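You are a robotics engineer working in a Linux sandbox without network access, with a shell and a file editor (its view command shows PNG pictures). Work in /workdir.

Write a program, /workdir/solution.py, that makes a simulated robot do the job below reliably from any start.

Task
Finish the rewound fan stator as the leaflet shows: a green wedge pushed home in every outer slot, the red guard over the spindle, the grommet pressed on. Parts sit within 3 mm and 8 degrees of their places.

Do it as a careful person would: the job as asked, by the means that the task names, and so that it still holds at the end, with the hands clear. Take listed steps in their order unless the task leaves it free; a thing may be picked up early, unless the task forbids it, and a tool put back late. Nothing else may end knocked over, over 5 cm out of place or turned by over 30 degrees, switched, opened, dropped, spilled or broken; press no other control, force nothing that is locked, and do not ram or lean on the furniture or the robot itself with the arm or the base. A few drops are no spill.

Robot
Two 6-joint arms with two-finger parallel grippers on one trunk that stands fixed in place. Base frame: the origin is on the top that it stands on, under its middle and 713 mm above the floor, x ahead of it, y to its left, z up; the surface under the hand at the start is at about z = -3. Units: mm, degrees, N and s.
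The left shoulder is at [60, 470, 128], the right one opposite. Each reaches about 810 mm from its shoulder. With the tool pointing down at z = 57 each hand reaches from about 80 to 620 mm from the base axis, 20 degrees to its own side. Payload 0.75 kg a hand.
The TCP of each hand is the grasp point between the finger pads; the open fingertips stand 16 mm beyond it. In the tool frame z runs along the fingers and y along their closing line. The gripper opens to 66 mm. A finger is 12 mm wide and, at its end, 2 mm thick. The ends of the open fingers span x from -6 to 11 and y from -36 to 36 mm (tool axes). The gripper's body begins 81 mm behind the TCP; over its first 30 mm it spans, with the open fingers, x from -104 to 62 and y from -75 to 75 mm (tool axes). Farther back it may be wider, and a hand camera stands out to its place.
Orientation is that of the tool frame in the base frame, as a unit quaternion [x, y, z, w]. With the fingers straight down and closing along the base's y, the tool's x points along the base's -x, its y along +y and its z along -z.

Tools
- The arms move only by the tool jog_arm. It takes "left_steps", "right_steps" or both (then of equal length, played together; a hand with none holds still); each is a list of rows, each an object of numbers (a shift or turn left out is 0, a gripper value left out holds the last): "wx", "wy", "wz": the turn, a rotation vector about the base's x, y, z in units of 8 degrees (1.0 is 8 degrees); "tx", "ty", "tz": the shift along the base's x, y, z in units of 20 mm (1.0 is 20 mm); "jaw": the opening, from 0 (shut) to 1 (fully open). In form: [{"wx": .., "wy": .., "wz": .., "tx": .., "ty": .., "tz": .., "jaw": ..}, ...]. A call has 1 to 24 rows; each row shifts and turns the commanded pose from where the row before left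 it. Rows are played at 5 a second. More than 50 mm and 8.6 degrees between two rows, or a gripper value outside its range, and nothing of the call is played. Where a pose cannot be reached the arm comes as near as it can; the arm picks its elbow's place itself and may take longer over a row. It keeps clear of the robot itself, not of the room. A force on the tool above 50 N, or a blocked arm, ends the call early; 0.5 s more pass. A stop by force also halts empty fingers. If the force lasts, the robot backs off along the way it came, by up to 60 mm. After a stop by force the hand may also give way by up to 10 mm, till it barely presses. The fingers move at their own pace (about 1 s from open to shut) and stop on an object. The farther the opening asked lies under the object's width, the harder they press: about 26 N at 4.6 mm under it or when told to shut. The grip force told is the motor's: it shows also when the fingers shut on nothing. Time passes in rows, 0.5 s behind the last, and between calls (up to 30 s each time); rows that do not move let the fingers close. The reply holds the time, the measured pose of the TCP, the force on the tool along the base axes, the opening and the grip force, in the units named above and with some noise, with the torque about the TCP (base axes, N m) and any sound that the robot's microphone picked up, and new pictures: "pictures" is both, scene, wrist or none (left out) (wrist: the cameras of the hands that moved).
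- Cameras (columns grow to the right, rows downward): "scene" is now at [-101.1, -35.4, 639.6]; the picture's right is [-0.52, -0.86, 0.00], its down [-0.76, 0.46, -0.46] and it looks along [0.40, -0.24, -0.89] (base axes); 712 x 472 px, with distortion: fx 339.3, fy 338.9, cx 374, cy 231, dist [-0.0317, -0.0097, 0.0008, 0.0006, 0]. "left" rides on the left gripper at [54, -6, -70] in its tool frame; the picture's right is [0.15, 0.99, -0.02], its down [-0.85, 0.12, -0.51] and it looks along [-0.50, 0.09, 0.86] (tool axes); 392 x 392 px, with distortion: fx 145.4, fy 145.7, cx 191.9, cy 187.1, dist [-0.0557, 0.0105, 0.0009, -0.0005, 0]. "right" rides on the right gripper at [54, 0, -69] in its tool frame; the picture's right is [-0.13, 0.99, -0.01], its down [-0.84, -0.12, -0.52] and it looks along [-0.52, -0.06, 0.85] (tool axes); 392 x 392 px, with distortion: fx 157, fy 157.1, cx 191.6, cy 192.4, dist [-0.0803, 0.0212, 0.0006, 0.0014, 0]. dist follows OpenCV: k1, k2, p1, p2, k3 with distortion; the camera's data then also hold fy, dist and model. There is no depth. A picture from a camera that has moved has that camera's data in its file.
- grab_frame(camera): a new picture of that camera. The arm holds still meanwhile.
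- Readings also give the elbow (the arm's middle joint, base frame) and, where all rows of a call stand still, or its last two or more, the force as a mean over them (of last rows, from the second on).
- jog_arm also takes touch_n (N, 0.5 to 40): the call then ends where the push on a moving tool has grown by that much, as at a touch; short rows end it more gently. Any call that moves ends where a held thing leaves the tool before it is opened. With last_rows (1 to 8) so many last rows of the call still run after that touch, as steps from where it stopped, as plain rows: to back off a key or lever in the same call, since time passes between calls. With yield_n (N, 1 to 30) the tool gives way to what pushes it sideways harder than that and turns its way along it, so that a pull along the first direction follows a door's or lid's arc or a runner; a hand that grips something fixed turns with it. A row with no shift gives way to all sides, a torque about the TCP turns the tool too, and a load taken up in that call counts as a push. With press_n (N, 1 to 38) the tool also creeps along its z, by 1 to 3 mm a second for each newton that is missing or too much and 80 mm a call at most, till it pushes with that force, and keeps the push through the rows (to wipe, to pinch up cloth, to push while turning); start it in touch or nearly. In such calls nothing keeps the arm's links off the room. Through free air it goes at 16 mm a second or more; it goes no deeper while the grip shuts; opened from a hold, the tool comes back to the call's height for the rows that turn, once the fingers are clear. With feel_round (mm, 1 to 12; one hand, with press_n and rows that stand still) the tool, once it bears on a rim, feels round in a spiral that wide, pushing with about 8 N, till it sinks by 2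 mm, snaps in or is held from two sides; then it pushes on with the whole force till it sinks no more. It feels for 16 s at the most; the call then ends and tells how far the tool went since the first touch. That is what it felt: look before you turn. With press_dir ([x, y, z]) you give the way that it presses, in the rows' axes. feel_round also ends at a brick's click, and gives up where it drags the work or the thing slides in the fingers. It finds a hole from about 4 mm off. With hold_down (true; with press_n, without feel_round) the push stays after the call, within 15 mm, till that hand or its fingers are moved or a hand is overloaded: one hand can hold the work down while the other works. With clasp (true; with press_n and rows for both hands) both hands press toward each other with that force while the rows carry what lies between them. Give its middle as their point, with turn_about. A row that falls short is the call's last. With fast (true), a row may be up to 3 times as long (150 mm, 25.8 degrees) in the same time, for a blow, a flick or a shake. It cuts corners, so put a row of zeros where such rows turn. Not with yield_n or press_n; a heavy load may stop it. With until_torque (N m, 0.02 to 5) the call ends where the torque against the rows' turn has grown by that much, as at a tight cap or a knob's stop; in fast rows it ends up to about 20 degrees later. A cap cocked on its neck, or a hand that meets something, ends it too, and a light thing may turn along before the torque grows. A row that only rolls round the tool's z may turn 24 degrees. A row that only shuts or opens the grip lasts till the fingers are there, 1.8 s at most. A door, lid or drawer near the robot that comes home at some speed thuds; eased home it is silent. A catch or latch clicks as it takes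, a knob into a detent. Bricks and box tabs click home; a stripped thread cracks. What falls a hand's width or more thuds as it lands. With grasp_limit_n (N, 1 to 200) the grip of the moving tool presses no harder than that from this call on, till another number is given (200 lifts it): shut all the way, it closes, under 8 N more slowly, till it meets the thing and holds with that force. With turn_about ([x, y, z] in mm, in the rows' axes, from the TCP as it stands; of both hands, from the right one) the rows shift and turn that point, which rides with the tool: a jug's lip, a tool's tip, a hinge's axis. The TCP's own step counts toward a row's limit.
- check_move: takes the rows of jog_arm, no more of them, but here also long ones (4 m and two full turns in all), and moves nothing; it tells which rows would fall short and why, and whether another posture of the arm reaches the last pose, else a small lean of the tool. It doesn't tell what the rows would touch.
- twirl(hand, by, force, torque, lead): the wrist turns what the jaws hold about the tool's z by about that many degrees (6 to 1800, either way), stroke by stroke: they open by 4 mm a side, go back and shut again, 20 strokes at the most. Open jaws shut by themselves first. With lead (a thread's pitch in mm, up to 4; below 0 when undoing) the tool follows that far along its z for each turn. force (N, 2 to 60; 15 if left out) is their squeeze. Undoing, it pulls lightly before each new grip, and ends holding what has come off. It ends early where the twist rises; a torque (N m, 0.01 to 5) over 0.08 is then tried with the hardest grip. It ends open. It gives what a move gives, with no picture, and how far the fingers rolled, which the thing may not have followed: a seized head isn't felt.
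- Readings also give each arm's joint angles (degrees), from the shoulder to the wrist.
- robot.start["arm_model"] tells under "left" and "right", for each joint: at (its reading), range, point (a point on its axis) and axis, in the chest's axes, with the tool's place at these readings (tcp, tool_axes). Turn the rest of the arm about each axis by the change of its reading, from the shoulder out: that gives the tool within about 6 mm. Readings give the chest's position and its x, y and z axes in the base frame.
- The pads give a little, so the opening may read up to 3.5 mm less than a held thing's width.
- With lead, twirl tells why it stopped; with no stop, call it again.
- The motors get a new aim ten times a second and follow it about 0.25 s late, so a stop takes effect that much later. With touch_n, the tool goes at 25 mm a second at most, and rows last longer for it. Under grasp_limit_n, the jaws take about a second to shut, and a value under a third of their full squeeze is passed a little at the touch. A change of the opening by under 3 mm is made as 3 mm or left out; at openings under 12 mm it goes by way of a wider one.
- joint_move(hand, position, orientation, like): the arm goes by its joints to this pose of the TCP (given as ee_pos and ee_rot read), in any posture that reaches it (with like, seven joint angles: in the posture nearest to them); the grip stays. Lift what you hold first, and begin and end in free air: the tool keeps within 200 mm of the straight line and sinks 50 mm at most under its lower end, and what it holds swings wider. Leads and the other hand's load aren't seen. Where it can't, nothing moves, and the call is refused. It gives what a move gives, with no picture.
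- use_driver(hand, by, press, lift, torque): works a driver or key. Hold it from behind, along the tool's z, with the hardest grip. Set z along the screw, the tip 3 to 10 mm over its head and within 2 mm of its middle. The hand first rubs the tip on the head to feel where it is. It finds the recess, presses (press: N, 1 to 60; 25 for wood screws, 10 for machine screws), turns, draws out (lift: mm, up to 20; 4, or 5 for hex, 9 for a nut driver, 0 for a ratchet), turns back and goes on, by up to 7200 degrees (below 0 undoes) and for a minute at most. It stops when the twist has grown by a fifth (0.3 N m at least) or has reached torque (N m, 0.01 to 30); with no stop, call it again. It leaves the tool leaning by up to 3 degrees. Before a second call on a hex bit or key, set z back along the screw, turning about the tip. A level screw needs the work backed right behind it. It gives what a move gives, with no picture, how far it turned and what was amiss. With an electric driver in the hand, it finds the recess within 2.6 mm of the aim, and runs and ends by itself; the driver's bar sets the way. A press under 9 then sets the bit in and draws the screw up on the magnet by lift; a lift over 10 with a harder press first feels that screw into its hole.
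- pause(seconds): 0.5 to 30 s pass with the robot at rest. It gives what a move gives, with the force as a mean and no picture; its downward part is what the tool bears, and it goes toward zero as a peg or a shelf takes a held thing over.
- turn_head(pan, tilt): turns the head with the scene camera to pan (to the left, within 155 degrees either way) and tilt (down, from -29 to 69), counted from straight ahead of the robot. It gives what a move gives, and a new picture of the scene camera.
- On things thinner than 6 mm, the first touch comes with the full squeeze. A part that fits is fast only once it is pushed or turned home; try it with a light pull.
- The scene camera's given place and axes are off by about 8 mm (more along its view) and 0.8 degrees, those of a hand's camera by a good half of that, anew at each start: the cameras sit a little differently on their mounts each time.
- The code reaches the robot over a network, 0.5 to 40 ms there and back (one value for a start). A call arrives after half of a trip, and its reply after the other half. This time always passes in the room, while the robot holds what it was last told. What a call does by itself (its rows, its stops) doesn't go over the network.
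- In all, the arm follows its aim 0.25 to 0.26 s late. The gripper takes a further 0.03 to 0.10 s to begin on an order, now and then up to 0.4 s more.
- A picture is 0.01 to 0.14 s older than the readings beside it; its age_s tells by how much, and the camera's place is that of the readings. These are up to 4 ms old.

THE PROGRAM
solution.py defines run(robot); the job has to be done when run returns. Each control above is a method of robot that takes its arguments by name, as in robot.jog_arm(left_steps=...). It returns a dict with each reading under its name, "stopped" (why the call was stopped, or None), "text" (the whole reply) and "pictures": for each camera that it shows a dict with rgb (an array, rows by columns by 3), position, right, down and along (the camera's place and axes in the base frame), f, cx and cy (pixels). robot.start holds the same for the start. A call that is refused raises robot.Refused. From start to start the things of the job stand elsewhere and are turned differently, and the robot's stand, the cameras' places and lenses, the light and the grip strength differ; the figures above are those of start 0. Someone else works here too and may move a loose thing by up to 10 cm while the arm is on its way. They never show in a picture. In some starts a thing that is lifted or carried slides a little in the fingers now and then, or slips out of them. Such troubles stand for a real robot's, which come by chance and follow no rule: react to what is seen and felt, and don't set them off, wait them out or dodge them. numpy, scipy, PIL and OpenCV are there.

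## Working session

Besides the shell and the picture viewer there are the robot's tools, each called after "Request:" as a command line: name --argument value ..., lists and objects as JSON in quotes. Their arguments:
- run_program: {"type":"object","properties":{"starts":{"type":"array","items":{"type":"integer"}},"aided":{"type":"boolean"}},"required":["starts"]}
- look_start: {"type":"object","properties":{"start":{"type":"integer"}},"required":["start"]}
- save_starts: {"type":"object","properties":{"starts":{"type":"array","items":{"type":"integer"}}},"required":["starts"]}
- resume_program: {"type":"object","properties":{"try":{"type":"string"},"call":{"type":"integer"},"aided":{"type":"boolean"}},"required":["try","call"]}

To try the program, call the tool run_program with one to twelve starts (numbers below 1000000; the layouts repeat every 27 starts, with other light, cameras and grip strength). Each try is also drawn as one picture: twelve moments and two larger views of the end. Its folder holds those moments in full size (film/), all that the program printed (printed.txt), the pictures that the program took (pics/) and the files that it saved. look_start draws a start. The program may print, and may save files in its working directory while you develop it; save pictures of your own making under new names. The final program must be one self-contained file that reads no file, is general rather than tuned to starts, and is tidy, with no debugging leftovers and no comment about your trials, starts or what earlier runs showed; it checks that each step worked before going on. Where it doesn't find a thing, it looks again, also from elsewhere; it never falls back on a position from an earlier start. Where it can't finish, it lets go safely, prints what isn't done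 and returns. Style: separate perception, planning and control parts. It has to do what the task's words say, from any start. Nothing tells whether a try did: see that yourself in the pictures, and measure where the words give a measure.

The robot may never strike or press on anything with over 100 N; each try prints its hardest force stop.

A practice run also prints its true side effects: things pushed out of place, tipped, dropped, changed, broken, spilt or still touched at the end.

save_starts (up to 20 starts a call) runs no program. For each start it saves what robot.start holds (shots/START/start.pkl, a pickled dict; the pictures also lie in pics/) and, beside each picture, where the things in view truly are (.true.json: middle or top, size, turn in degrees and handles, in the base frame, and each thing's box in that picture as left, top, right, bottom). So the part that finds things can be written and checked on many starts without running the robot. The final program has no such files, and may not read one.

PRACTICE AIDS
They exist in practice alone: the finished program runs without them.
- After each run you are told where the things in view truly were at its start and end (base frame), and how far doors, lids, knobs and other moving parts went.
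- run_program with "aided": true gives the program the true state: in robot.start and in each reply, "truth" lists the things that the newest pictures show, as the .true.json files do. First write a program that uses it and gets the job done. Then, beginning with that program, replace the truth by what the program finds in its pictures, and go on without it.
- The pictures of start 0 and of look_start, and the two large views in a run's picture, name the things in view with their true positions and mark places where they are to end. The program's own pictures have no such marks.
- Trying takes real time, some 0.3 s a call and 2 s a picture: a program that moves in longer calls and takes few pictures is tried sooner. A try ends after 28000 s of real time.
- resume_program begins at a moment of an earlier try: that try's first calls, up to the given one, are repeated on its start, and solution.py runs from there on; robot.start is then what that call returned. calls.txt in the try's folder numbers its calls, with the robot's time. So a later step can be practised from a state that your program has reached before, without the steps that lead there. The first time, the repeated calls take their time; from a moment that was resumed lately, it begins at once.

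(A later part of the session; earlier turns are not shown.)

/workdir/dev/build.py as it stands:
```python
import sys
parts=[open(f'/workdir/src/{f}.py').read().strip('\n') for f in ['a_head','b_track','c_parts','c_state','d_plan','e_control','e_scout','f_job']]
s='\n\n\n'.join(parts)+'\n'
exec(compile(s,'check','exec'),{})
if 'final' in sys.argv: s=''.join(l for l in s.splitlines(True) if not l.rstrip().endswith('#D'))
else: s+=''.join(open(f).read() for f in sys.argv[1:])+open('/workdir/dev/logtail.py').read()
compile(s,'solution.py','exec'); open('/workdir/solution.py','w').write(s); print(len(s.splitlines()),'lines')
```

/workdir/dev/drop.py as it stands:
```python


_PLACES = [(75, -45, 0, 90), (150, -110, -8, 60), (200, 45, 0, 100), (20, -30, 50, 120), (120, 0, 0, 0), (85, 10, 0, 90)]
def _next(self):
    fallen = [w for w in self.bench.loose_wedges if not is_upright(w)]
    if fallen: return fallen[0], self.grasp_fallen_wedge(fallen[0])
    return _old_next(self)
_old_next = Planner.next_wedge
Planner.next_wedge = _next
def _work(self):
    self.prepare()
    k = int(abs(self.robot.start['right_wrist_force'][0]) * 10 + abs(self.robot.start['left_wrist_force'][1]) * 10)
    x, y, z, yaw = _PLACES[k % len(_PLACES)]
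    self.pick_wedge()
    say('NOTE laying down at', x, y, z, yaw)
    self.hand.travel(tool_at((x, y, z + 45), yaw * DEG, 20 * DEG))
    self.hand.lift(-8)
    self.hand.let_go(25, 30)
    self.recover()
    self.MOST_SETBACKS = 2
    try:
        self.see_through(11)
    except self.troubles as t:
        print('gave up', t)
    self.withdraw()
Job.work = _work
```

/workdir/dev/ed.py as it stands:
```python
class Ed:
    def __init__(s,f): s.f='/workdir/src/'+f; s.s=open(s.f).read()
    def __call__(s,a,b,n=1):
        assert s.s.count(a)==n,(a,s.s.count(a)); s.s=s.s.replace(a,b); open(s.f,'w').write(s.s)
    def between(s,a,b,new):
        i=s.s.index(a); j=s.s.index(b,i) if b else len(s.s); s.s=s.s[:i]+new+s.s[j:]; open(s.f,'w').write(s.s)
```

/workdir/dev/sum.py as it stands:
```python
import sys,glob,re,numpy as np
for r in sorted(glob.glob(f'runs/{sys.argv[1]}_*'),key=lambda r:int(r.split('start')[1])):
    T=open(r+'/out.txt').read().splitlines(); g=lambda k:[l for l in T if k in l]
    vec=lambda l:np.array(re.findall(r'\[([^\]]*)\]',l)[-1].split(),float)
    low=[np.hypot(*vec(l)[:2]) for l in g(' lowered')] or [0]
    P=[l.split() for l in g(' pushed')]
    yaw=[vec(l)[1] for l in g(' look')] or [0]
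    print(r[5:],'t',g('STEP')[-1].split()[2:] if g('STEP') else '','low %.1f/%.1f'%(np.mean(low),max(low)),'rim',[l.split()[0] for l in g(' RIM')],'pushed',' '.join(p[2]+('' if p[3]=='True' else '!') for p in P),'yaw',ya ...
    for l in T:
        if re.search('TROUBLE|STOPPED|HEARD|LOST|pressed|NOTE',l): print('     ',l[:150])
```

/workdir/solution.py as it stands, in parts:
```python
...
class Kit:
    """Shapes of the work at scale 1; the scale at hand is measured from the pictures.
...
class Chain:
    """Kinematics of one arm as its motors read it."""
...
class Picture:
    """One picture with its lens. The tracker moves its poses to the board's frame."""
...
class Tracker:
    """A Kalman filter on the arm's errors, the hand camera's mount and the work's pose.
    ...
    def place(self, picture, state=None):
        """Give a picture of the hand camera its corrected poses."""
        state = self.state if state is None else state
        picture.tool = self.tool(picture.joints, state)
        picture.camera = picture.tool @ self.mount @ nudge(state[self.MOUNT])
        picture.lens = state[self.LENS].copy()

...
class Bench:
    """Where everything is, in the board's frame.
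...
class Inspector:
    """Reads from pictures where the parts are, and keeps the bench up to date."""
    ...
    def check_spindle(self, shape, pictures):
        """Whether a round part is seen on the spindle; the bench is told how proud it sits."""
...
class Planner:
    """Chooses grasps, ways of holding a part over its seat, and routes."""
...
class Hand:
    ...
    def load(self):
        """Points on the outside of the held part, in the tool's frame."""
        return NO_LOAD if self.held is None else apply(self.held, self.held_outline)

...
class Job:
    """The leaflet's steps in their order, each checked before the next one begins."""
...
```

```bash
cd /workdir && cat src/b_track.py
```

```text
# ======================================================================================
# Perception: pictures, and where the hand truly is against the board
# ======================================================================================

def sample(image, pixels):
    return ndimage.map_coordinates(image, [pixels[..., 1], pixels[..., 0]], order=1,
                                   mode="nearest")


class Picture:
    """One picture with its lens. The tracker moves its poses to the board's frame."""

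    def __init__(self, data, chain=None, reading=None):
        self.rgb = cv2.GaussianBlur(np.asarray(data["rgb"], np.float32), (0, 0), 0.6)
        self.size = np.array(self.rgb.shape[1::-1])
        self.focal = np.array([data["f"], data.get("fy", data["f"])], float)
        self.centre = np.array([data["cx"], data["cy"]], float)
        self.distortion = np.array(data.get("dist", np.zeros(5)), float)
        self.lens = np.zeros(3)
        axes = Rotation.from_matrix(np.array([data["right"], data["down"], data["along"]]).T)
        self.camera = pose(data["position"], axes.as_matrix())
        self.tool = self.joints = self.opening = None
        self.green, self.load = None, NO_LOAD
        if chain is not None:
            self.tool, self.joints = chain.pose_of(reading), chain.joints_of(reading)
            self.opening = reading[chain.side + "_opening"]

    @property
    def eye(self):
        return self.camera[:3, 3]

    def project(self, points):
        local = (points - self.eye) @ self.camera[:3, :3]
        depth = np.maximum(local[..., 2], 1e-3)
        x, y = local[..., 0] / depth, local[..., 1] / depth
        k1, k2, p1, p2, k3 = self.distortion
        r2 = np.minimum(x * x + y * y, 4.0)
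        radial = 1 + r2 * (k1 + r2 * (k2 + r2 * k3))
        skew = 2 * np.clip(p1 * y + p2 * x, -0.02, 0.02)
        bent = np.stack([x * (radial + skew) + p2 * r2, y * (radial + skew) + p1 * r2], -1)
        return bent * self.focal * (1 + self.lens[0]) + self.centre + self.lens[1:]

    def rays(self, pixels):
        """Directions of the lines of sight through pixels."""
        local = np.c_[(pixels - self.centre) / self.focal, np.ones(len(pixels))]
        for _ in range(6):
            local[:, :2] += (pixels - self.project(apply(self.camera, local))) / self.focal
        return unit(local @ self.camera[:3, :3].T)

    def normals(self, points, outward, axis):
        """Directions in the picture across edges that run round an axis, towards their outside."""
        pixels = self.project(points)
        along = unit(self.project(points + 0.1 * np.cross(axis, outward)) - pixels)
        across = np.c_[along[:, 1], -along[:, 0]]
        return across * np.sign(((self.project(points + 0.1 * outward) - pixels) * across).sum(1))[:, None]

    def frames(self, pixels, border=2):
        return ((pixels >= border) & (pixels <= self.size - 1 - border)).all(-1)

    def behind_load(self, points):
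        """Which points the part in the hand may hide."""
        if not len(self.load):
            return np.zeros(len(points), bool)
        rays = unit(apply(self.tool, self.load) - self.eye)
        middle = unit(rays.mean(0))
        return unit(points - self.eye) @ middle > (rays @ middle).min()

    def finger_gap(self, points):
        """How far (mm, at the fingertips) the lines of sight pass clear of the fingers."""
        if self.tool is None:
            return np.full(len(points), np.inf)
        to_tool = inverse(self.tool)
        eye = apply(to_tool, self.eye)

        def shadow(local):
            reach = (Fingers.TIP[2] - eye[2]) / np.maximum(local[..., 2:] - eye[2], 1e-3)
            return (eye + (local - eye) * reach)[..., :2]

        seen, gap = shadow(apply(to_tool, points)), np.inf
        outline = [Fingers.BACK + 45 * Fingers.BACK_RISE, Fingers.BACK, Fingers.FRONT,
                   Fingers.OUTER, Fingers.OUTER + 45 * Fingers.OUTER_RISE, Fingers.KNUCKLE]
        for side in (1, -1):
            corners = shadow(Fingers.placed(outline, side, self.opening))
            along = unit(np.diff(corners[:5], axis=0))
            outward = side * np.c_[along[:, 1], -along[:, 0]]
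            past = seen @ outward.T - (corners[:4] * outward).sum(1)
            past[:, 3] = np.minimum(past[:, 3], seen[:, 0] - corners[5, 0])
            gap = np.minimum(gap, past.max(1))
        return gap


def behind_cylinder(eye, points, radius, foot, top):
    """Which points an upright cylinder about the origin hides from the eye."""
    sight = eye - points
    enter, leave = (np.clip((z - points[:, 2]) / sight[:, 2], 0, 1) for z in (foot, top))
    nearest = -(points[:, :2] * sight[:, :2]).sum(1) / ((sight[:, :2] ** 2).sum(1) + 1e-9)
    passing = points[:, :2] + np.clip(nearest, enter, leave)[:, None] * sight[:, :2]
    return (leave > enter) & (np.hypot(*passing.T) < radius)


def behind_box(eye, points, low, high):
    sight = eye - points + 1e-9
    first, second = (low - points) / sight, (high - points) / sight
    enter, leave = np.minimum(first, second).max(1), np.maximum(first, second).min(1)
    return leave > np.maximum(enter, 0)


def behind_work(eye, points):
    """Which points the stator or a rack hides (all in the board's frame, at scale 1)."""
    hidden = behind_cylinder(eye, points, Kit.CORE_RADIUS, Kit.CORE_FOOT, Kit.CORE_TOP)
    hidden |= behind_cylinder(eye, points, Kit.SPINDLE_RADIUS, Kit.CORE_TOP, Kit.SPINDLE_TOP)
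    for centre in np.array(Kit.RACKS):
        hidden |= behind_box(eye, points, np.r_[centre - Kit.RACK_HALF, -1],
                             np.r_[centre + Kit.RACK_HALF, Kit.RACK_TOP])
    return hidden


def ground_height(x, y):
    """Height of the bench, board, rack or stator at places in the board's frame (scale 1)."""
    on_board = (np.abs(x) < Kit.BOARD_HALF[0]) & (np.abs(y) < Kit.BOARD_HALF[1])
    rack_x, rack_y = Kit.RACKS[-1]
    on_rack = ((np.abs(np.abs(x) - rack_x) < Kit.RACK_HALF[0])
               & (np.abs(np.abs(y) - rack_y) < Kit.RACK_HALF[1]))
    return np.select([np.hypot(x, y) < Kit.CORE_RADIUS, on_rack, on_board],
                     [Kit.CORE_TOP, Kit.RACK_TOP, 0.0], -Kit.BOARD_THICK)


def search_board(picture, around, reach, yaws, scale):
    """Best match of the board's pattern of warm and neutral colours: (score, x, y, yaw)."""
    cell = 4.0
    rgb = cv2.GaussianBlur(picture.rgb, (0, 0), 1.0)
    warmth = (rgb[..., 0] - rgb[..., 2]) / (rgb.sum(2) + 60)
    x, y = np.meshgrid(np.arange(-70, 71) * cell, np.arange(-23, 24) * cell)
    height = ground_height(x / scale, y / scale)
    pattern = ((height == 0) | (height == Kit.CORE_TOP)).astype(np.float32)
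    margin = int(reach / cell)
    wide = np.meshgrid(np.arange(-70 - margin, 71 + margin), np.arange(-23 - margin, 24 + margin))
    grid = np.stack([*wide, 0 * wide[0]], -1).reshape(-1, 3) * cell
    best = (-1.0,)
    for yaw in yaws:
        frame = flat_pose(*around, yaw)
        points = apply(frame, grid)
        pixels = picture.project(points)
        seen = picture.frames(pixels) & (picture.finger_gap(points) > 0)
        if seen.sum() < 100:
            continue
        plan = sample(warmth, pixels)
        plan[~seen] = np.percentile(plan[seen], [20, 90]).mean()
        eye = apply(inverse(frame), picture.eye)
        face = -eye[:2] * Kit.CORE_TOP / (eye[2] / scale - Kit.CORE_TOP)
        steel = np.hypot(x - face[0], y - face[1]) < 34 * eye[2] / (eye[2] / scale - Kit.CORE_TOP)
        scores = cv2.matchTemplate(plan.reshape(wide[0].shape), pattern * ~steel,
                                   cv2.TM_CCOEFF_NORMED)
        _, score, _, (column, row) = cv2.minMaxLoc(scores)
        place = apply(frame, [(column - margin) * cell, (row - margin) * cell, 0])
        best = max(best, (score, place[0], place[1], yaw))
    return best


def find_steps(image, pixels, normals, reach):
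    """Strongest fall of the image along each normal: its pixel, and whether it is clear."""
    offsets = np.arange(-reach - 1, reach + 1.01, 0.5)
    profiles = sample(image, pixels[:, None] + offsets[None, :, None] * normals[:, None])
    falls = profiles[:, :-4] - profiles[:, 4:]
    peak, rows = falls.argmax(1), np.arange(len(pixels))
    clear = (peak > 0) & (peak < falls.shape[1] - 1) & (falls[rows, peak] > 8)
    peak = np.clip(peak, 1, falls.shape[1] - 2)
    before, at, after = (falls[rows, peak + k] for k in (-1, 0, 1))
    shift = offsets[peak + 2] + 0.25 * (before - after) / np.minimum(before - 2 * at + after, -1e-6)
    return pixels + shift[:, None] * normals, clear


def robust_step(misfit, state, mean, covariance, tolerance):
    """One Gauss-Newton update from a prior that discounts outliers: new state and covariance."""
    sizes = np.sqrt(np.diag(covariance))
    base = misfit(state)
    slopes = np.array([base - misfit(state + step) for step in np.diag(sizes) * 1e-3]).T * 1e3
    prior = np.linalg.inv(covariance / np.outer(sizes, sizes))
    pull, step = prior @ ((mean - state) / sizes), np.zeros(len(state))
    noise = max(0.45, tolerance)
    for widen in (3, 2, 1.5, 1, 1, 1):
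        weights = (1 + ((base - slopes @ step) / (tolerance * widen)) ** 2) ** -2 / noise ** 2
        information = prior + slopes.T @ (slopes * weights[:, None])
        step = np.linalg.solve(information, pull + slopes.T @ (weights * base))
    spread = np.linalg.inv(information) * np.outer(sizes, sizes)
    return state + step * sizes, (spread + spread.T) / 2


class Outline:
    """Points on the edges of board, racks and stator, with the way to their darker side."""
    BOARD, RACK, HOLE, RIM, BORE = range(5)

    def __init__(self):
        pieces = self._rectangle((0, 0), Kit.BOARD_HALF, Kit.BOARD_EDGE, (50, 14), self.BOARD)
        for centre in Kit.RACKS:
            pieces += self._rectangle(centre, Kit.RACK_HALF, Kit.RACK_TOP, (16, 6), self.RACK)
        face, top = Z_AXIS * Kit.CORE_TOP, Z_AXIS * Kit.SPINDLE_TOP
        for centre in Kit.HOLES:
            pieces.append((face + centre + Kit.HOLE_RADIUS * ring(12), -ring(12), self.HOLE))
        rim = ring(72, 2.5 * DEG)
        pieces.append((face + Kit.CORE_RADIUS * rim, rim, self.RIM))
        pieces.append((top + Kit.BORE_RADIUS * ring(8), -ring(8), self.BORE))
        self.points = np.vstack([piece[0] for piece in pieces])
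        self.outward = np.vstack([piece[1] for piece in pieces])
        self.kinds = np.concatenate([np.full(len(piece[0]), piece[2]) for piece in pieces])

    @staticmethod
    def _rectangle(centre, half, height, counts, kind):
        pieces = []
        for along, side in itertools.product((0, 1), (1, -1)):
            outward = side * np.eye(3)[1 - along]
            span = np.linspace(3 - half[along], half[along] - 3, counts[along])
            points = (*centre, height) + outward * half[1 - along] + np.outer(span, np.eye(3)[along])
            pieces.append((points, np.tile(outward, (len(span), 1)), kind))
        return pieces

    def plain_from(self, eye):
        """Which points show as clean outlines from this place in the board's frame."""
        sight = eye - self.points
        facing = (sight * self.outward).sum(1) / sight[:, 2]
        low = self.kinds <= self.RACK
        spoilt = low & (facing > 0) | (self.kinds == self.RIM) & (facing < -0.15)
        spoilt |= unit(sight)[:, 2] < np.where(low, 0.2, 0.35)
        spoilt |= low & behind_cylinder(eye, self.points, Kit.CORE_RADIUS + 3, Kit.CORE_FOOT - 5,
                                        Kit.COIL_TOP)
        spoilt |= (self.kinds != self.BORE) & behind_cylinder(
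            eye, self.points, Kit.HUB_RADIUS + 2, Kit.CORE_TOP, Kit.SPINDLE_TOP + 2)
        return ~spoilt


Fit = collections.namedtuple("Fit", "share edges state covariance")


class Tracker:
    """A Kalman filter on the arm's errors, the hand camera's mount and the work's pose.

    Every picture of the hand camera is matched to the work's outline, which tells where
    the tool truly is; between pictures the corrected joint readings carry that on.
    All poses that it gives and takes are in the board's frame.
    """
    JOINTS, FLEX, MOUNT, LENS = slice(0, 6), slice(6, 9), slice(9, 15), slice(15, 18)
    BLOOM, BOARD, SCALE, STATOR, PLAY = slice(18, 20), slice(20, 24), 24, slice(25, 28), slice(28, 34)
    SPREAD = np.r_[np.array([1.2, 1, 1.2, 3, 3, 3]) * DEG, [0.15 * DEG] * 3, [6] * 3, [0.6 * DEG] * 3,
                   0.004, 0.5, 0.5, 0.2, 0.2, 20, 20, 8, 4 * DEG, 0.05, 0.2, 0.2, 2 * DEG,
                   [0.3] * 3, [0.12 * DEG] * 3]

    def __init__(self, chain, picture, board):
        self.chain, self.outline = chain, Outline()
        self.mount = inverse(picture.tool) @ picture.camera
        self.state = np.zeros(len(self.SPREAD))
        self.state[self.BOARD], self.state[self.SCALE], self.state[self.BLOOM] = board, Kit.USUAL_SCALE, 0.2
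        self.first_guess = self.state.copy()
        self.covariance = np.diag(self.SPREAD ** 2)
        self.last_joints = picture.joints
        self.covered = set()

    @property
    def scale(self):
        return self.state[self.SCALE]

    @property
    def board(self):
        return flat_pose(*self.state[self.BOARD])

    @property
    def stator(self):
        x, y, yaw = self.state[self.STATOR]
        return flat_pose(x, y, 0, yaw)

    def _joint_errors(self, joints, state):
        errors = state[self.JOINTS].copy()
        errors[2:5] += state[self.FLEX] * (self.chain.gravity(joints)[2:5] - (3.9, 0, 0))
        return errors

    def tool(self, joints, state=None):
        """Where the tool truly is at these joint readings."""
        state = self.state if state is None else state
        true_joints = joints + self._joint_errors(joints, state)
        return (inverse(flat_pose(*state[self.BOARD])) @ self.chain.forward(true_joints)
                @ nudge(state[self.PLAY]))

    def joints_for(self, goal, near=None):
        """The joint readings at which the tool truly is at the goal, or None."""
        true_joints = self.chain.solve(self.board @ goal @ inverse(nudge(self.state[self.PLAY])), near)
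        if true_joints is None:
            return None
        return true_joints - self._joint_errors(true_joints - self.state[self.JOINTS], self.state)

    def place(self, picture, state=None):
        """Give a picture of the hand camera its corrected poses."""
        state = self.state if state is None else state
        picture.tool = self.tool(picture.joints, state)
        picture.camera = picture.tool @ self.mount @ nudge(state[self.MOUNT])
        picture.lens = state[self.LENS].copy()

    def loosen(self, shift, yaw, stator_yaw):
        """Allow for the work having moved by about this much."""
        index = np.r_[self.BOARD, self.STATOR]
        self.covariance[index, index] += np.square([shift, shift, 0, yaw, 0.05, 0.05, stator_yaw])

    def _outline_points(self, state, index, outward=0.0):
        points = (self.outline.points[index] + outward * self.outline.outward[index])
        points = points * state[self.SCALE]
        x, y, yaw = state[self.STATOR]
        turning = self.outline.kinds[index] >= Outline.HOLE
        points[turning] = apply(flat_pose(x, y, 0, yaw), points[turning])
        return points

    def _match_outline(self, picture, state, reach):
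        """Edges near the expected outline: their misfit by state, the points due, those found."""
        self.place(picture, state)
        index = np.flatnonzero(self.outline.plain_from(picture.eye / state[self.SCALE])
                               & ~np.isin(self.outline.kinds, list(self.covered)))
        points = self._outline_points(state, index)
        pixels = picture.project(points)
        due = picture.frames(pixels, 5) & (picture.finger_gap(points) > 1.5 + 0.7 * reach)
        due &= ~picture.behind_load(points)
        index, points, pixels = index[due], points[due], pixels[due]
        normals = picture.normals(points, self._outline_points(state, index, 1.0) - points, Z_AXIS)
        wooden = self.outline.kinds[index] == Outline.BOARD
        found, clear = find_steps(picture.rgb[..., 2], pixels, normals, reach)
        found[wooden], clear[wooden] = find_steps(picture.rgb[..., 0] - picture.rgb[..., 2],
                                                  pixels[wooden], normals[wooden], reach)

        def misfit(trial):
            self.place(picture, trial)
            expected = picture.project(self._outline_points(trial, index[clear]))
            bloom = np.where(wooden[clear], *trial[self.BLOOM])
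            return ((found[clear] - expected) * normals[clear]).sum(1) - bloom
        return misfit, index, index[clear]

    def _stator_turn(self, picture):
        """How far the dark holes in the stator's face show it to have been turned."""
        self.place(picture)
        angles = np.arange(-25, 26) * DEG
        spots = self.scale * np.vstack([hole + 3 * ring(6) + Z_AXIS * Kit.CORE_TOP for hole in Kit.HOLES])
        points = np.vstack([apply(self.stator @ flat_pose(0, 0, 0.1, angle), spots) for angle in angles])
        pixels = picture.project(points)
        seen = (picture.frames(pixels) & (picture.finger_gap(points) > 2)
                & ~behind_work(picture.eye / self.scale, points / self.scale)).reshape(len(angles), -1)
        if Outline.HOLE in self.covered or seen.sum(1).min() < 12:
            return 0.0
        light = np.average(sample(picture.rgb[..., 2], pixels).reshape(seen.shape), 1, seen)
        return angles[light.argmin()] * (light.min() < 0.5 * light[len(angles) // 2] - 10)

    def _prior(self, picture):
        """Mean and covariance of the state once the arm has moved on to this picture."""
        moved = np.abs(picture.joints - self.last_joints).max()
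        fading = np.ones(len(self.state))
        fading[self.PLAY] = 0.9 * np.exp(-moved / (25 * DEG))
        fresh = np.diag((1 - fading ** 2) * self.SPREAD ** 2)
        return self.state * fading, self.covariance * np.outer(fading, fading) + fresh

    def _fit(self, picture, reaches, guess=None):
        """The share is that of the edges which fit, across the board or along it if that is less."""
        mean, prior = self._prior(picture)
        state = mean if guess is None else guess
        for reach in reaches:
            misfit, due, found = self._match_outline(picture, state, reach)
            state, covariance = robust_step(misfit, state, mean, prior, 0.25 * reach)
        fitting = found[np.abs(misfit(state)) < 0.7]
        got, wanted = ((self.outline.outward[index] ** 2).sum(0) + 4 for index in (fitting, due))
        return Fit((got / wanted).min(), len(fitting), state, covariance)

    def _adopt(self, picture, fit, least_share, fewest):
        accepted = fit.share >= least_share and fit.edges >= fewest
        picture.quality = round(fit.share, 2), fit.edges  #D
        if accepted:
            self.state, self.covariance, self.last_joints = fit.state, fit.covariance, picture.joints
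        self.place(picture)
        return accepted

    def absorb(self, picture, reaches=(5, 3, 2), fewest=30):
        """Learn from a picture of the hand camera. False if the work isn't where expected."""
        return self._adopt(picture, self._fit(picture, reaches), 0.55, fewest)

    def follow_stator(self, picture):
        """After a picture was absorbed: catch up with a larger turn of the stator."""
        turned = self._stator_turn(picture)
        if abs(turned) > 3.5 * DEG:
            say('NOTE stator turned', turned / DEG)  #D
            self.state[self.STATOR] += Z_AXIS * turned
            self.loosen(0, 0, 3 * DEG)
            self.absorb(picture)

    def _guesses(self, picture):
        """States to begin a fit from: the expected one, the searched-for one, then ones near it."""
        yield self.state
        _, x, y, yaw = search_board(picture, (0, 0, 0), 120, np.arange(-30, 31, 2) * DEG, self.scale)
        for aside in (0, 10, -10, 20, -20):
            guess = self.state.copy()
            guess[self.BOARD] = *apply(self.board, (x + aside, y, 0)), guess[self.BOARD][3] + yaw
            yield guess

    def catch(self, picture):
        """As absorb, for when the work may be some centimetres from where it is expected."""
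        fits = []
        for guess in self._guesses(picture):
            fits.append(self._fit(picture, (10, 7, 5, 5, 3, 2), guess))
            self.place(picture)
            if fits[-1].share > 0.85 and fits[-1].edges > 30:
                break
        say('catch', [round(fit.share, 2) for fit in fits])  #D
        return self._adopt(picture, max(fits, key=lambda fit: fit.share * (fit.edges > 30)), 0.7, 30)

    def revise(self, pictures):
        """Go through the first pictures again, now that it is known how to read them."""
        guess, self.state = self.state, self.first_guess.copy()
        self.covariance = np.diag(self.SPREAD ** 2)
        taken = [picture for picture in pictures
                 if self._adopt(picture, self._fit(picture, (4, 2), guess), 0.7, 30)]
        for picture in taken:
            self.place(picture)
        return taken

    def absorb_fingers(self, pictures):
        """Find the fingers' outline in the mean of pictures taken at one opening."""
        picture, strokes = pictures[-1], []
        darkness = -np.mean([each.rgb.mean(2) for each in pictures], 0)
        opening = np.mean([each.opening for each in pictures])
        for side, (start, end, count) in itertools.product((1, -1), [
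                (Fingers.OUTER + 35 * Fingers.OUTER_RISE, Fingers.OUTER, 14),
                (Fingers.FRONT, Fingers.BACK, 5),
                (Fingers.BACK, Fingers.BACK + 45 * Fingers.BACK_RISE, 14)]):
            points = Fingers.placed(np.linspace(start, end, count + 2)[1:-1], side, opening)
            strokes.append((points, points + 0.1 * side * unit(points[-1] - points[0])))
        points, ahead = (np.vstack(part) for part in zip(*strokes))
        state = self.state
        for reach in (7, 4, 2):
            self.place(picture, state)
            pixels = picture.project(apply(picture.tool, points))
            along = unit(picture.project(apply(picture.tool, ahead)) - pixels)
            normals = np.c_[-along[:, 1], along[:, 0]]
            found, clear = find_steps(darkness, pixels, normals, reach)

            def misfit(trial):
                self.place(picture, trial)
                return ((found - picture.project(apply(picture.tool, points))) * normals).sum(1)[clear]
            state, covariance = robust_step(misfit, state, self.state, self.covariance, 0.25 * reach)
        accepted = (np.abs(misfit(state)) < 0.8).sum() > 0.6 * len(points)
        say('fingers', (np.abs(misfit(state)) < 0.8).sum(), np.median(np.abs(misfit(state))))  #D
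        if accepted:
            self.state, self.covariance = state, covariance
        return accepted
```

```bash
cd /workdir && cat > dev/t8.py <<'EOF'
exec(open('solution.py').read().split('import pickle as _pickle')[0])
import pickle,time,sys,glob
np.set_printoptions(precision=2,suppress=True,linewidth=200,legacy="1.25"); say=print
def job_at(run):
    L=pickle.load(open(f'runs/{run}/log.pkl','rb')); st=L[0][2]; ch=Chain(st,'right')
    j=Job.__new__(Job); j.tracker=tr=Tracker(ch,Picture(st['pictures']['right'],ch,st),(0,0,0,0)); j.bench=Bench(tr); j.planner=Planner(tr,j.bench)
    def pic(i,after=True):
        o=L[i][2]; p=Picture(o['pictures']['right'],ch,o); tr.state=L[min(max(i+after,first),len(L)-1)][2]['state'].copy(); tr.covariance=o['cov'].copy(); tr.last_joints=p.joints; tr.place(p); return p
    S=[i for i,(n,k,o) in enumerate(L) if o.get('tag')=='survey' and o['pictures']]; first=S[-1]+1
    P=[pic(i) for i in S]; j.inspector=Inspector(j.bench,P)
    return j,L,pic,P
if __name__=='__main__':
  for run in sorted(glob.glob('runs/02[78]_*')):
    j,L,pic,P=job_at(run[5:]); out=[]; say=lambda *a: out.append(a[2:])
    I=[i for i in range(len(L)) if 'right' in L[i][2].get('pictures',{}) and 'survey' in L[i][2].get('stack',[]) and 'attempt' in L[i][2]['stack']]
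    j.inspector.check_spindle(Kit.GROMMET,P)
    Q=[pic(i) for i in I[:4]]
    j.inspector.check_spindle(Kit.GROMMET,Q)
    Q=[pic(i) for i in I[-4:]]
    j.inspector.check_spindle(Kit.GROMMET,Q)
    j.inspector.check_spindle(Kit.GUARD,Q)
    print(run,out)
EOF
python dev/t8.py
```

```text
Traceback (most recent call last):
  File "/workdir/dev/t8.py", line 18, in <module>
    j.inspector.check_spindle(Kit.GROMMET,Q)
    ~~~~~~~~~~~~~~~~~~~~~~~~~^^^^^^^^^^^^^^^
  File "<string>", line 1150, in check_spindle
  File "<string>", line 730, in likest
  File "<string>", line 1150, in <genexpr>
  File "<string>", line 1012, in measure
  File "<string>", line 446, in robust_step
  File "<string>", line 1006, in misfit
ValueError: need at least one array to concatenate
```

```bash
cd /workdir && sed -i 's/02\[78\]_/028_/' dev/t8.py && python dev/t8.py
```

```text
runs/028_start69 [(0.43, -2.8), (0.35, -5.4), (0.93, 0.4), (0.77, -0.5)]
runs/028_start70 [(0.46, -4.3), (0.37, -3.6), (0.93, 0.3), (0.77, -0.4)]
runs/028_start71 [(0.39, -3.5), (0.41, -3.8), (0.87, 0.2), (0.79, -0.6)]
runs/028_start72 [(0.39, -4.9), (0.44, -3.7), (0.93, 0.4), (0.83, -0.7)]
runs/028_start73 [(0.37, -3.5), (0.3, -5.6), (0.92, 0.2), (0.84, -0.4)]
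runs/028_start74 [(0.39, -4.0), (0.4, -3.7), (0.91, 0.3), (0.81, -0.5)]
runs/028_start75 [(0.33, -4.8), (0.37, -4.2), (0.91, 0.4), (0.81, -0.5)]
runs/028_start76 [(0.43, -3.2), (0.39, -3.8), (0.93, 0.0), (0.77, -0.9)]
```

```bash
cd /workdir && cat > /tmp/e1.py <<'EOF'
exec(open('/workdir/dev/ed.py').read())
e=Ed('c_state.py')
e('''        if likeness > 0.5:
            self.bench.seated[shape]''','''        if likeness > 0.64:
            self.bench.seated[shape]''')
EOF
python /tmp/e1.py && sed -i 's/    self.pick_wedge()/    WedgeFitter(self.scout, self.inspector).pick()/' dev/drop.py && cp -r src dev/src_028 && python dev/build.py dev/drop.py
```

```text
2114 lines
```

Request:
run_program --starts '[77,78,79,80]' --aided true

```text
start 77: the program ran to its end; ended at 375 s after 121 calls; force stops 0; side effects: none; picture: runs/029_start77/film.png
truly, at the start (base frame, mm): red guard disc middle [245.0, 103.0, 15.0], turned 166.0 degrees; black rubber grommet middle [249.0, -337.0, 14.0], turned -116.0 degrees; green slot wedge middle [199.0, -11.0, 23.0], turned 98.0 degrees; green slot wedge middle [209.0, 25.0, 23.0], turned 119.0 degrees; green slot wedge middle [207.0, 53.0, 23.0], turned -69.0 degrees; green slot wedge middle [256.0, 0.0, 23.0], turned 113.0 degrees; green slot wedge middle [237.0, 28.0, 23.0], turned 104.0 degrees; green slot wedge middle [232.0, 62.0, 23.0], turned 98.0 degrees; green slot wedge middle [242.0, -214.0, 23.0], turned -98.0 degrees; green slot wedge middle [214.0, -262.0, 23.0], turned 118.0 degrees; green slot wedge middle [222.0, -290.0, 23.0], turned 92.0 degrees; green slot wedge middle [271.0, -214.0, 23.0], turned -82.0 degrees; green slot wedge middle [276.0, -248.0, 23.0], turned -82.0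 degrees; green slot wedge middle [304.0, -277.0, 23.0], turned -71.0 degrees; stator leaflet middle [436.0, -79.0, 127.0], turned -82.0 degrees; rewound fan stator middle [235.0, -113.0, 62.0], turned -82.0 degrees
truly, at the end (base frame, mm): red guard disc middle [246.0, 106.0, 15.0], turned 166.0 degrees; black rubber grommet middle [249.0, -334.0, 14.0], turned -116.0 degrees; green slot wedge middle [200.0, -8.0, 23.0], turned 98.0 degrees; green slot wedge middle [218.0, 13.0, 8.0], turned 117.0 degrees; green slot wedge middle [214.0, 40.0, 8.0], turned -71.0 degrees; green slot wedge middle [262.0, -13.0, 8.0], turned 110.0 degrees; green slot wedge middle [238.0, 32.0, 23.0], turned 104.0 degrees; green slot wedge middle [233.0, 66.0, 23.0], turned 98.0 degrees; green slot wedge middle [252.0, -223.0, 8.0], turned -79.0 degrees; green slot wedge middle [229.0, -169.0, 52.0], turned 84.0 degrees; green slot wedge middle [218.0, -184.0, 8.0], turned -150.0 degrees; green slot wedge middle [272.0, -211.0, 23.0], turned -82.0 degrees; green slot wedge middle [277.0, -245.0, 23.0], turned -82.0 degrees; green slot wedge middle [310.0, -291.0, 8.0], turned -72.0 degrees; rewound fan stator middle [236.0, -109.0, 62.0], turned -82.0 degrees; wedging board middle [236.0, -110.0, 18.0], turned -82.0 degrees

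start 78: the program ran to its end; ended at 336 s after 122 calls; force stops 0; side effects: none; picture: runs/029_start78/film.png
truly, at the start (base frame, mm): red guard disc middle [204.0, 120.0, 13.0], turned 129.0 degrees; black rubber grommet middle [228.0, -328.0, 12.0], turned -26.0 degrees; green slot wedge middle [202.0, -221.0, 21.0], turned -86.0 degrees; green slot wedge middle [209.0, -237.0, 21.0], turned -100.0 degrees; green slot wedge middle [200.0, -259.0, 21.0], turned 112.0 degrees; green slot wedge middle [239.0, -290.0, 21.0], turned 103.0 degrees; stator leaflet middle [405.0, -112.0, 127.0], turned -89.0 degrees; rewound fan stator middle [201.0, -120.0, 57.0], turned -89.0 degrees; ball bearing middle [677.0, 185.0, 60.0], turned -89.0 degrees
truly, at the end (base frame, mm): red guard disc middle [204.0, 120.0, 13.0], turned 129.0 degrees; black rubber grommet middle [229.0, -328.0, 12.0], turned -26.0 degrees; green slot wedge middle [180.0, -36.0, 21.0], turned -61.0 degrees; green slot wedge middle [179.0, 13.0, 21.0], turned -96.0 degrees; green slot wedge middle [178.0, 45.0, 21.0], turned -89.0 degrees; green slot wedge middle [227.0, -34.0, 21.0], turned 86.0 degrees; green slot wedge middle [220.0, 13.0, 21.0], turned -82.0 degrees; green slot wedge middle [228.0, 70.0, 21.0], turned 84.0 degrees; green slot wedge middle [202.0, -221.0, 21.0], turned -86.0 degrees; green slot wedge middle [156.0, -253.0, 21.0], turned 95.0 degrees; green slot wedge middle [188.0, -174.0, 48.0], turned 77.0 degrees; green slot wedge middle [209.0, -237.0, 21.0], turned -100.0 degrees; green slot wedge middle [200.0, -259.0, 21.0], turned 112.0 degrees; green slot wedge middle [239.0, -290.0, 21.0], turned 103.0 degrees; rewound fan stator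 middle [201.0, -119.0, 57.0], turned -89.0 degrees; wedging board middle [201.0, -120.0, 15.0], turned -89.0 degrees
truly, parts that move: red side cutters handle turns from 0 (shut) to 38 (open) degrees: -0 at the start, -0 to -0 on the way, -0 at the end

start 79: the program ran to its end; ended at 338 s after 123 calls; force stops 0; side effects: none; picture: runs/029_start79/film.png
truly, at the start (base frame, mm): red guard disc middle [221.0, 120.0, 10.0], turned 45.0 degrees; black rubber grommet middle [199.0, -356.0, 9.0], turned -128.0 degrees; green slot wedge middle [207.0, -13.0, 18.0], turned -98.0 degrees; green slot wedge middle [251.0, -13.0, 18.0], turned 97.0 degrees; green slot wedge middle [266.0, 34.0, 18.0], turned 104.0 degrees; green slot wedge middle [179.0, -240.0, 18.0], turned 86.0 degrees; green slot wedge middle [180.0, -262.0, 18.0], turned 89.0 degrees; green slot wedge middle [179.0, -306.0, 18.0], turned -90.0 degrees; green slot wedge middle [248.0, -228.0, 18.0], turned 89.0 degrees; green slot wedge middle [265.0, -270.0, 18.0], turned 87.0 degrees; green slot wedge middle [224.0, -312.0, 18.0], turned -89.0 degrees; stator leaflet middle [431.0, -118.0, 116.0], turned -91.0 degrees; rewound fan stator middle [228.0, -120.0, 57.0], turned -91.0 degrees; wedging board middle [228.0, -120.0, 13.0], turned -91.0 degrees; red side cutters middle [640.0, -88.0, 1.0], turned 44.0 degrees; red side cutters handle middle [647.0, -114.0, 1.0], turned to -0.0 degrees (shut 0.0, open 38.0)
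truly, at the end (base frame, mm): red guard disc middle [221.0, 121.0, 10.0], turned 45.0 degrees; black rubber grommet middle [200.0, -355.0, 9.0], turned -128.0 degrees; green slot wedge middle [208.0, -13.0, 18.0], turned -98.0 degrees; green slot wedge middle [208.0, 22.0, 18.0], turned 89.0 degrees; green slot wedge middle [208.0, 57.0, 18.0], turned -88.0 degrees; green slot wedge middle [251.0, -13.0, 18.0], turned 97.0 degrees; green slot wedge middle [267.0, 35.0, 18.0], turned 104.0 degrees; green slot wedge middle [252.0, 56.0, 18.0], turned -91.0 degrees; green slot wedge middle [180.0, -240.0, 18.0], turned 86.0 degrees; green slot wedge middle [180.0, -261.0, 18.0], turned 89.0 degrees; green slot wedge middle [179.0, -305.0, 18.0], turned -90.0 degrees; green slot wedge middle [249.0, -227.0, 18.0], turned 89.0 degrees; green slot wedge middle [265.0, -270.0, 18.0], turned 87.0 degrees; green slot wedge middle [212.0, -179.0, 48.0], turned -105.0 degrees; rewound fan stator middle [228.0, -120.0, 57.0], turned -90.0 degrees; wedging board middle [228.0, -120.0, 13.0], turned -91.0 degrees
truly, parts that move: red side cutters handle turns from 0 (shut) to 38 (open) degrees: -0 at the start, -0 to -0 on the way, -0 at the end

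start 80: the program ran to its end; ended at 357 s after 132 calls; force stops 0; side effects: none; picture: runs/029_start80/film.png
truly, at the start (base frame, mm): red guard disc middle [233.0, 165.0, 17.0], turned -56.0 degrees; black rubber grommet middle [218.0, -316.0, 16.0], turned -172.0 degrees; green slot wedge middle [207.0, -18.0, 26.0], turned 92.0 degrees; green slot wedge middle [193.0, 68.0, 26.0], turned 98.0 degrees; green slot wedge middle [239.0, 34.0, 26.0], turned -87.0 degrees; green slot wedge middle [252.0, 76.0, 26.0], turned 69.0 degrees; green slot wedge middle [206.0, -220.0, 26.0], turned 93.0 degrees; green slot wedge middle [207.0, -255.0, 26.0], turned 100.0 degrees; green slot wedge middle [209.0, -291.0, 26.0], turned -89.0 degrees; green slot wedge middle [250.0, -218.0, 26.0], turned -83.0 degrees; green slot wedge middle [251.0, -253.0, 26.0], turned -80.0 degrees; green slot wedge middle [228.0, -289.0, 26.0], turned 63.0 degrees; rewound fan stator middle [223.0, -111.0, 65.0], turned -87.0 degrees; stator leaflet middle [426.0, -96.0, 125.0], turned -87.0 degrees; wedging board middle [223.0, -111.0, 20.0], turned -87.0 degrees; work cloth middle [571.0, 129.0, 0.0], its own corners [[272.0, 513.0, 1.0], [358.0, -298.0, 0.0], [833.0, -214.0, 0.0], [790.0, 521.0, 1.0]], 100% lying open
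truly, at the end (base frame, mm): red guard disc middle [233.0, 165.0, 17.0], turned -56.0 degrees; black rubber grommet middle [218.0, -316.0, 16.0], turned -172.0 degrees; green slot wedge middle [207.0, -18.0, 26.0], turned 92.0 degrees; green slot wedge middle [195.0, 32.0, 26.0], turned -84.0 degrees; green slot wedge middle [193.0, 68.0, 26.0], turned 98.0 degrees; green slot wedge middle [238.0, -29.0, 26.0], turned -88.0 degrees; green slot wedge middle [239.0, 34.0, 26.0], turned -87.0 degrees; green slot wedge middle [252.0, 76.0, 26.0], turned 69.0 degrees; green slot wedge middle [206.0, -220.0, 26.0], turned 93.0 degrees; green slot wedge middle [207.0, -255.0, 26.0], turned 100.0 degrees; green slot wedge middle [209.0, -290.0, 26.0], turned -89.0 degrees; green slot wedge middle [250.0, -218.0, 26.0], turned -83.0 degrees; green slot wedge middle [252.0, -253.0, 26.0], turned -80.0 degrees; green slot wedge middle [210.0, -171.0, 55.0], turned -103.0 degrees; rewound fan stator middle [223.0, -111.0, 65.0], turned -87.0 degrees; wedging board middle [223.0, -110.0, 20.0], turned -87.0 degrees
```

```bash
cd /workdir && python dev/sum.py 029; cat > /tmp/q.py <<'EOF'
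import pickle,numpy as np,sys
L=pickle.load(open(f'runs/{sys.argv[1]}/log.pkl','rb'))
for i,(n,k,o) in enumerate(L):
    T=o.get('truth') or []
    if not T: continue
    b=[t['centre'] for t in T if 'rewound' in t['name']]
    w=[t for t in T if 'green' in t['name']]
    print(i,o['time_s'],'/'.join(o.get('stack',[])[2:-2]),b,len(w),'fallen',[t['centre'] for t in w if t['tilt']>30])
EOF
python /tmp/q.py 029_start77
```

```text
029_start77 t ['11', '342.0'] low 0.7/0.7 rim [] pushed 5.5! yaw -0.51
      22 NOTE laying down at 75 -45 0 90
      42 NOTE wide views
      118  pressed 0.7 True
029_start78 t ['11', '303.3'] low 0.6/0.6 rim [] pushed 5.4! yaw 0.34
      23 NOTE laying down at 150 -110 -8 60
      119  pressed 0.7 True
029_start79 t ['11', '303.1'] low 0.7/0.7 rim [] pushed 6.1! yaw 0.29
      22 NOTE laying down at 120 0 0 0
      120  pressed 0.5 True
029_start80 t ['11', '314.7'] low 0.4/0.4 rim [] pushed 6.0! yaw 0.41
      23 NOTE laying down at 200 45 0 100
      129  pressed 0.6 True
0 0.0  [[235.0, -113.0, 62.0]] 12 fallen []
1 4.7  [[235.0, -113.0, 62.0]] 12 fallen []Traceback (most recent call last):
  File "/tmp/q.py", line 8, in <module>
    print(i,o['time_s'],'/'.join(o.get('stack',[])[2:-2]),b,len(w),'fallen',[t['centre'] for t in w if t['tilt']>30])
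            ~^^^^^^^^^^
KeyError: 'time_s'
```

```bash
cd /workdir && grep -vE "follow|catch|cloud|seated|shift|route" runs/029_start77/out.txt | cut -c1-170 | sed -n 1,140p
```

```text
16 fingers 66 0.1382346405482512
16 guard [(array([-211.67,   40.16,    0.8 ]), 0.97), (array([-168.  , -226.  ,   -8.87]), 0.0), (array([ 64.26, -37.21,  48.39]), 0.14), (array([-135.97, -227.7 ,   -8.7
16 grommet [(array([223.91, -18.03,   0.24]), 0.97), (array([223.91, -18.03,   0.24]), 0.97), (array([223.9 , -18.02,   0.24]), 0.97), (array([-170.05,   -0.35,   -0.47])
16   best 0.2 14.4 [ 47.64  -9.85 137.3   -0.86  52.54  43.56] 12 [ 0.  0. -1.]
17   look (1.0, 60) [ 234.86 -112.      5.87] [-0.01  0.05] [-81.87   0.18]
17  hover 0.97 [173.82 -37.54   0.74] [ 0.03  0.05  0.    0.01 -0.    1.41]
18    aim 0.77
19   reached [ 0.61  0.93 -0.46]
20  shut 1.3 22.3
22   look (1.0, 101) [ 234.88 -112.07    5.84] [-0.02  0.05] [-81.88   0.08]
22  held 0.96 [ 1.73  0.   43.89] [-0.29 -0.31  0.05  0.33 -0.85  0.  ] 1.3
22 NOTE laying down at 75 -45 0 90
42 guard [(array([-211.64,   40.19,    0.54]), 0.97), (array([-166.  , -228.  ,   -8.87]), 0.0), (array([126.06, -47.24,   1.47]), 0.11), (array([ 64.22, -36.75,  49.4 ])
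42 grommet [(array([224.05, -18.05,   0.22]), 0.97), (array([224.05, -18.05,   0.22]), 0.97), (array([224.05, -18.05,   0.22]), 0.97), (array([-127.58,   -0.65,   -0.39])
42 NOTE wide views
48 guard [(array([-211.72,   40.22,    0.44]), 0.98), (array([-164.  , -226.  ,   -8.87]), 0.0), (array([-127.24, -228.32,   -8.76]), 0.08), (array([123.05, -45.91,   1.3
48 grommet [(array([224.04, -18.07,   0.29]), 0.94), (array([224.04, -18.07,   0.29]), 0.94), (array([224.04, -18.07,   0.29]), 0.94), (array([-127.23,   -0.65,   -0.75])
48 STEP 11 198.1
48   best 0.1 5.1 [ 54.91  -7.47 140.91  -0.94  46.65 -22.74] 16 [ 0.  0. -1.]
51  fallen [(array([146., -57.,   1.]), 0.9919), (array([178., -68.,   1.]), 0.9891), (array([147., -57.,   3.]), 0.8682), (array([179., -68.,   3.]), 0.8509)]
51   best 0.1 3.6 [ 55.13  -7.16 140.89  -0.96  46.26 -22.58] 16 [ 0.  0. -1.]
53    aim 0.65
55   reached [0.04 0.06 0.35]
56    push 0.5 [-0.15 -0.76 -6.23] [1.0, 2.0, 5.53] 15.8
57    push 1.6 [ 0.24  0.17 -4.81] [0.59, 2.18, 5.3] 15.8
58    push 1.6 [ 0.14 -0.45 -3.91] [0.76, 2.13, 12.75] 15.8
59    push 1.6 [ 0.14 -0.45 -3.91] [-0.82, -0.6, 13.53] 15.8
60    push 2.8 [ 0.09 -0.44 -3.84] [0.73, -0.08, 14.25] 15.8
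62  shut 5.3 22.0
66    aim 0.4
67   reached [-0.42 -0.1  -0.32]
68    push 0.5 [ -0.91  -0.91 -12.  ] [1.65, 1.46, 6.1] 5.3
69    push 0.5 [ -0.72  -1.18 -10.83] [0.83, 0.95, 6.08] 5.3
70    push 0.5 [-0.14 -0.39 -9.62] [1.13, 1.75, 5.33] 5.3
71    push 0.5 [-0.47 -1.17 -8.61] [1.38, 1.82, 5.57] 5.3
72    push 0.5 [-0.23 -0.63 -7.43] [0.93, 1.96, 5.52] 5.3
73    push 0.5 [-0.16 -0.53 -6.69] [0.83, 2.17, 5.69] 5.3
74    push 0.5 [-0.18 -0.44 -5.01] [1.2, 2.21, 5.3] 5.3
75    push 0.5 [-0.1  -0.43 -3.42] [1.45, 1.82, 5.35] 5.3
76    push 0.5 [-0.07  0.14 -1.83] [1.09, 0.7, 5.17] 5.3
77    push 0.5 [-0.22 -0.56 -0.24] [1.47, 1.73, 5.71] 5.3
82  fallen [(array([129., -52.,   2.]), 0.9898), (array([129., -86.,   2.]), 0.9868), (array([129., -52.,   3.]), 0.825), (array([129., -86.,   3.]), 0.8093)]
84    aim 2.38
85    aim 0.74
87   reached [ 0.42 -0.84 -0.63]
88  shut 5.0 21.9
90   look (1.0, 61) [196.83 -92.94   6.09] [-0.38  0.19] [-75.88  -0.23]
90  held 0.95 [-17.78   0.    33.35] [ 0.05  2.24 -0.63 -2.43  0.53 -2.9 ] 5.0
90   best 0.3 27.3 [ 41.44 -13.56 146.27  77.65  33.24  76.48] 7 [-0.74  0.16 -0.65]
94   look (0.98, 185) [196.68 -92.8    5.94] [-0.39  0.2 ] [-75.89  -0.26]
94  held 0.94 [-17.73   2.24  32.71] [-0.45 -2.07  0.78  2.49 -0.66  2.98] 5.0
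94    aim 0.58
95    aim 0.21
96   lowered [-0.68 -0.2  -0.18]
97    push 0.5 [-1.31  0.13 -4.32] [-0.8, 1.85, 5.73] 5.0
98    push 0.5 [-1.12  0.18 -3.37] [-0.74, 1.73, 5.83] 5.0
99    push 0.5 [-1.03  0.1  -2.88] [-0.3, 1.68, 6.3] 5.0
100    push 1.6 [-0.23  0.71 -0.28] [2.09, 2.67, 4.56] 5.0
101    push 3 [-0.46  1.41 -7.38] [3.01, 2.49, 5.48] 5.0
102    push 3 [-0.28  1.42 -4.96] [2.01, 1.95, 5.9] 5.0
103    push 3 [-0.29  1.21 -1.49] [1.57, 0.0, 7.01] 5.0
104    push 1.8 [-0.5   0.68  0.48] [-1.04, 0.5, 7.76] 5.0
104  pushed 5.5 False
107   look (0.97, 192) [196.7  -92.82   5.95] [-0.4  0.2] [-75.89  -0.35]
107 STEP 11 342.0
107   best 0.1 9.1 [ 61.42   3.21 111.4   -1.07  65.33 -20.62] 0 [ 0.  0. -1.]
109   look (0.95, 104) [196.73 -92.69   5.94] [-0.51  0.22] [-75.9   -0.35]
110    aim 0.43
111   reached [-0.49  0.03  0.41]
112    push 2 [  0.26   0.88 -12.35] [0.87, 2.34, 5.34] 0.0
113    push 1.2 [  0.27   0.77 -11.44] [1.08, 2.54, 7.52] 0.0
114    push 1.2 [  0.16   0.53 -11.25] [0.72, 1.43, 8.49] 0.0
115    push 2.4 [  0.1    0.3  -10.53] [0.67, 0.61, 9.52] 0.0
116    push 2.4 [ -0.02   0.48 -10.11] [0.67, 0.94, 9.58] 0.0
117    push 3.7 [ 0.05  0.25 -8.16] [1.7, 1.27, 9.01] 0.0
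118    push 3.7 [-0.08  0.55 -6.71] [0.53, 1.83, 9.17] 0.0
118  pressed 0.7 True
120   look (0.95, 148) [196.87 -92.72   5.94] [-0.61  0.24] [-75.88  -0.51]
```

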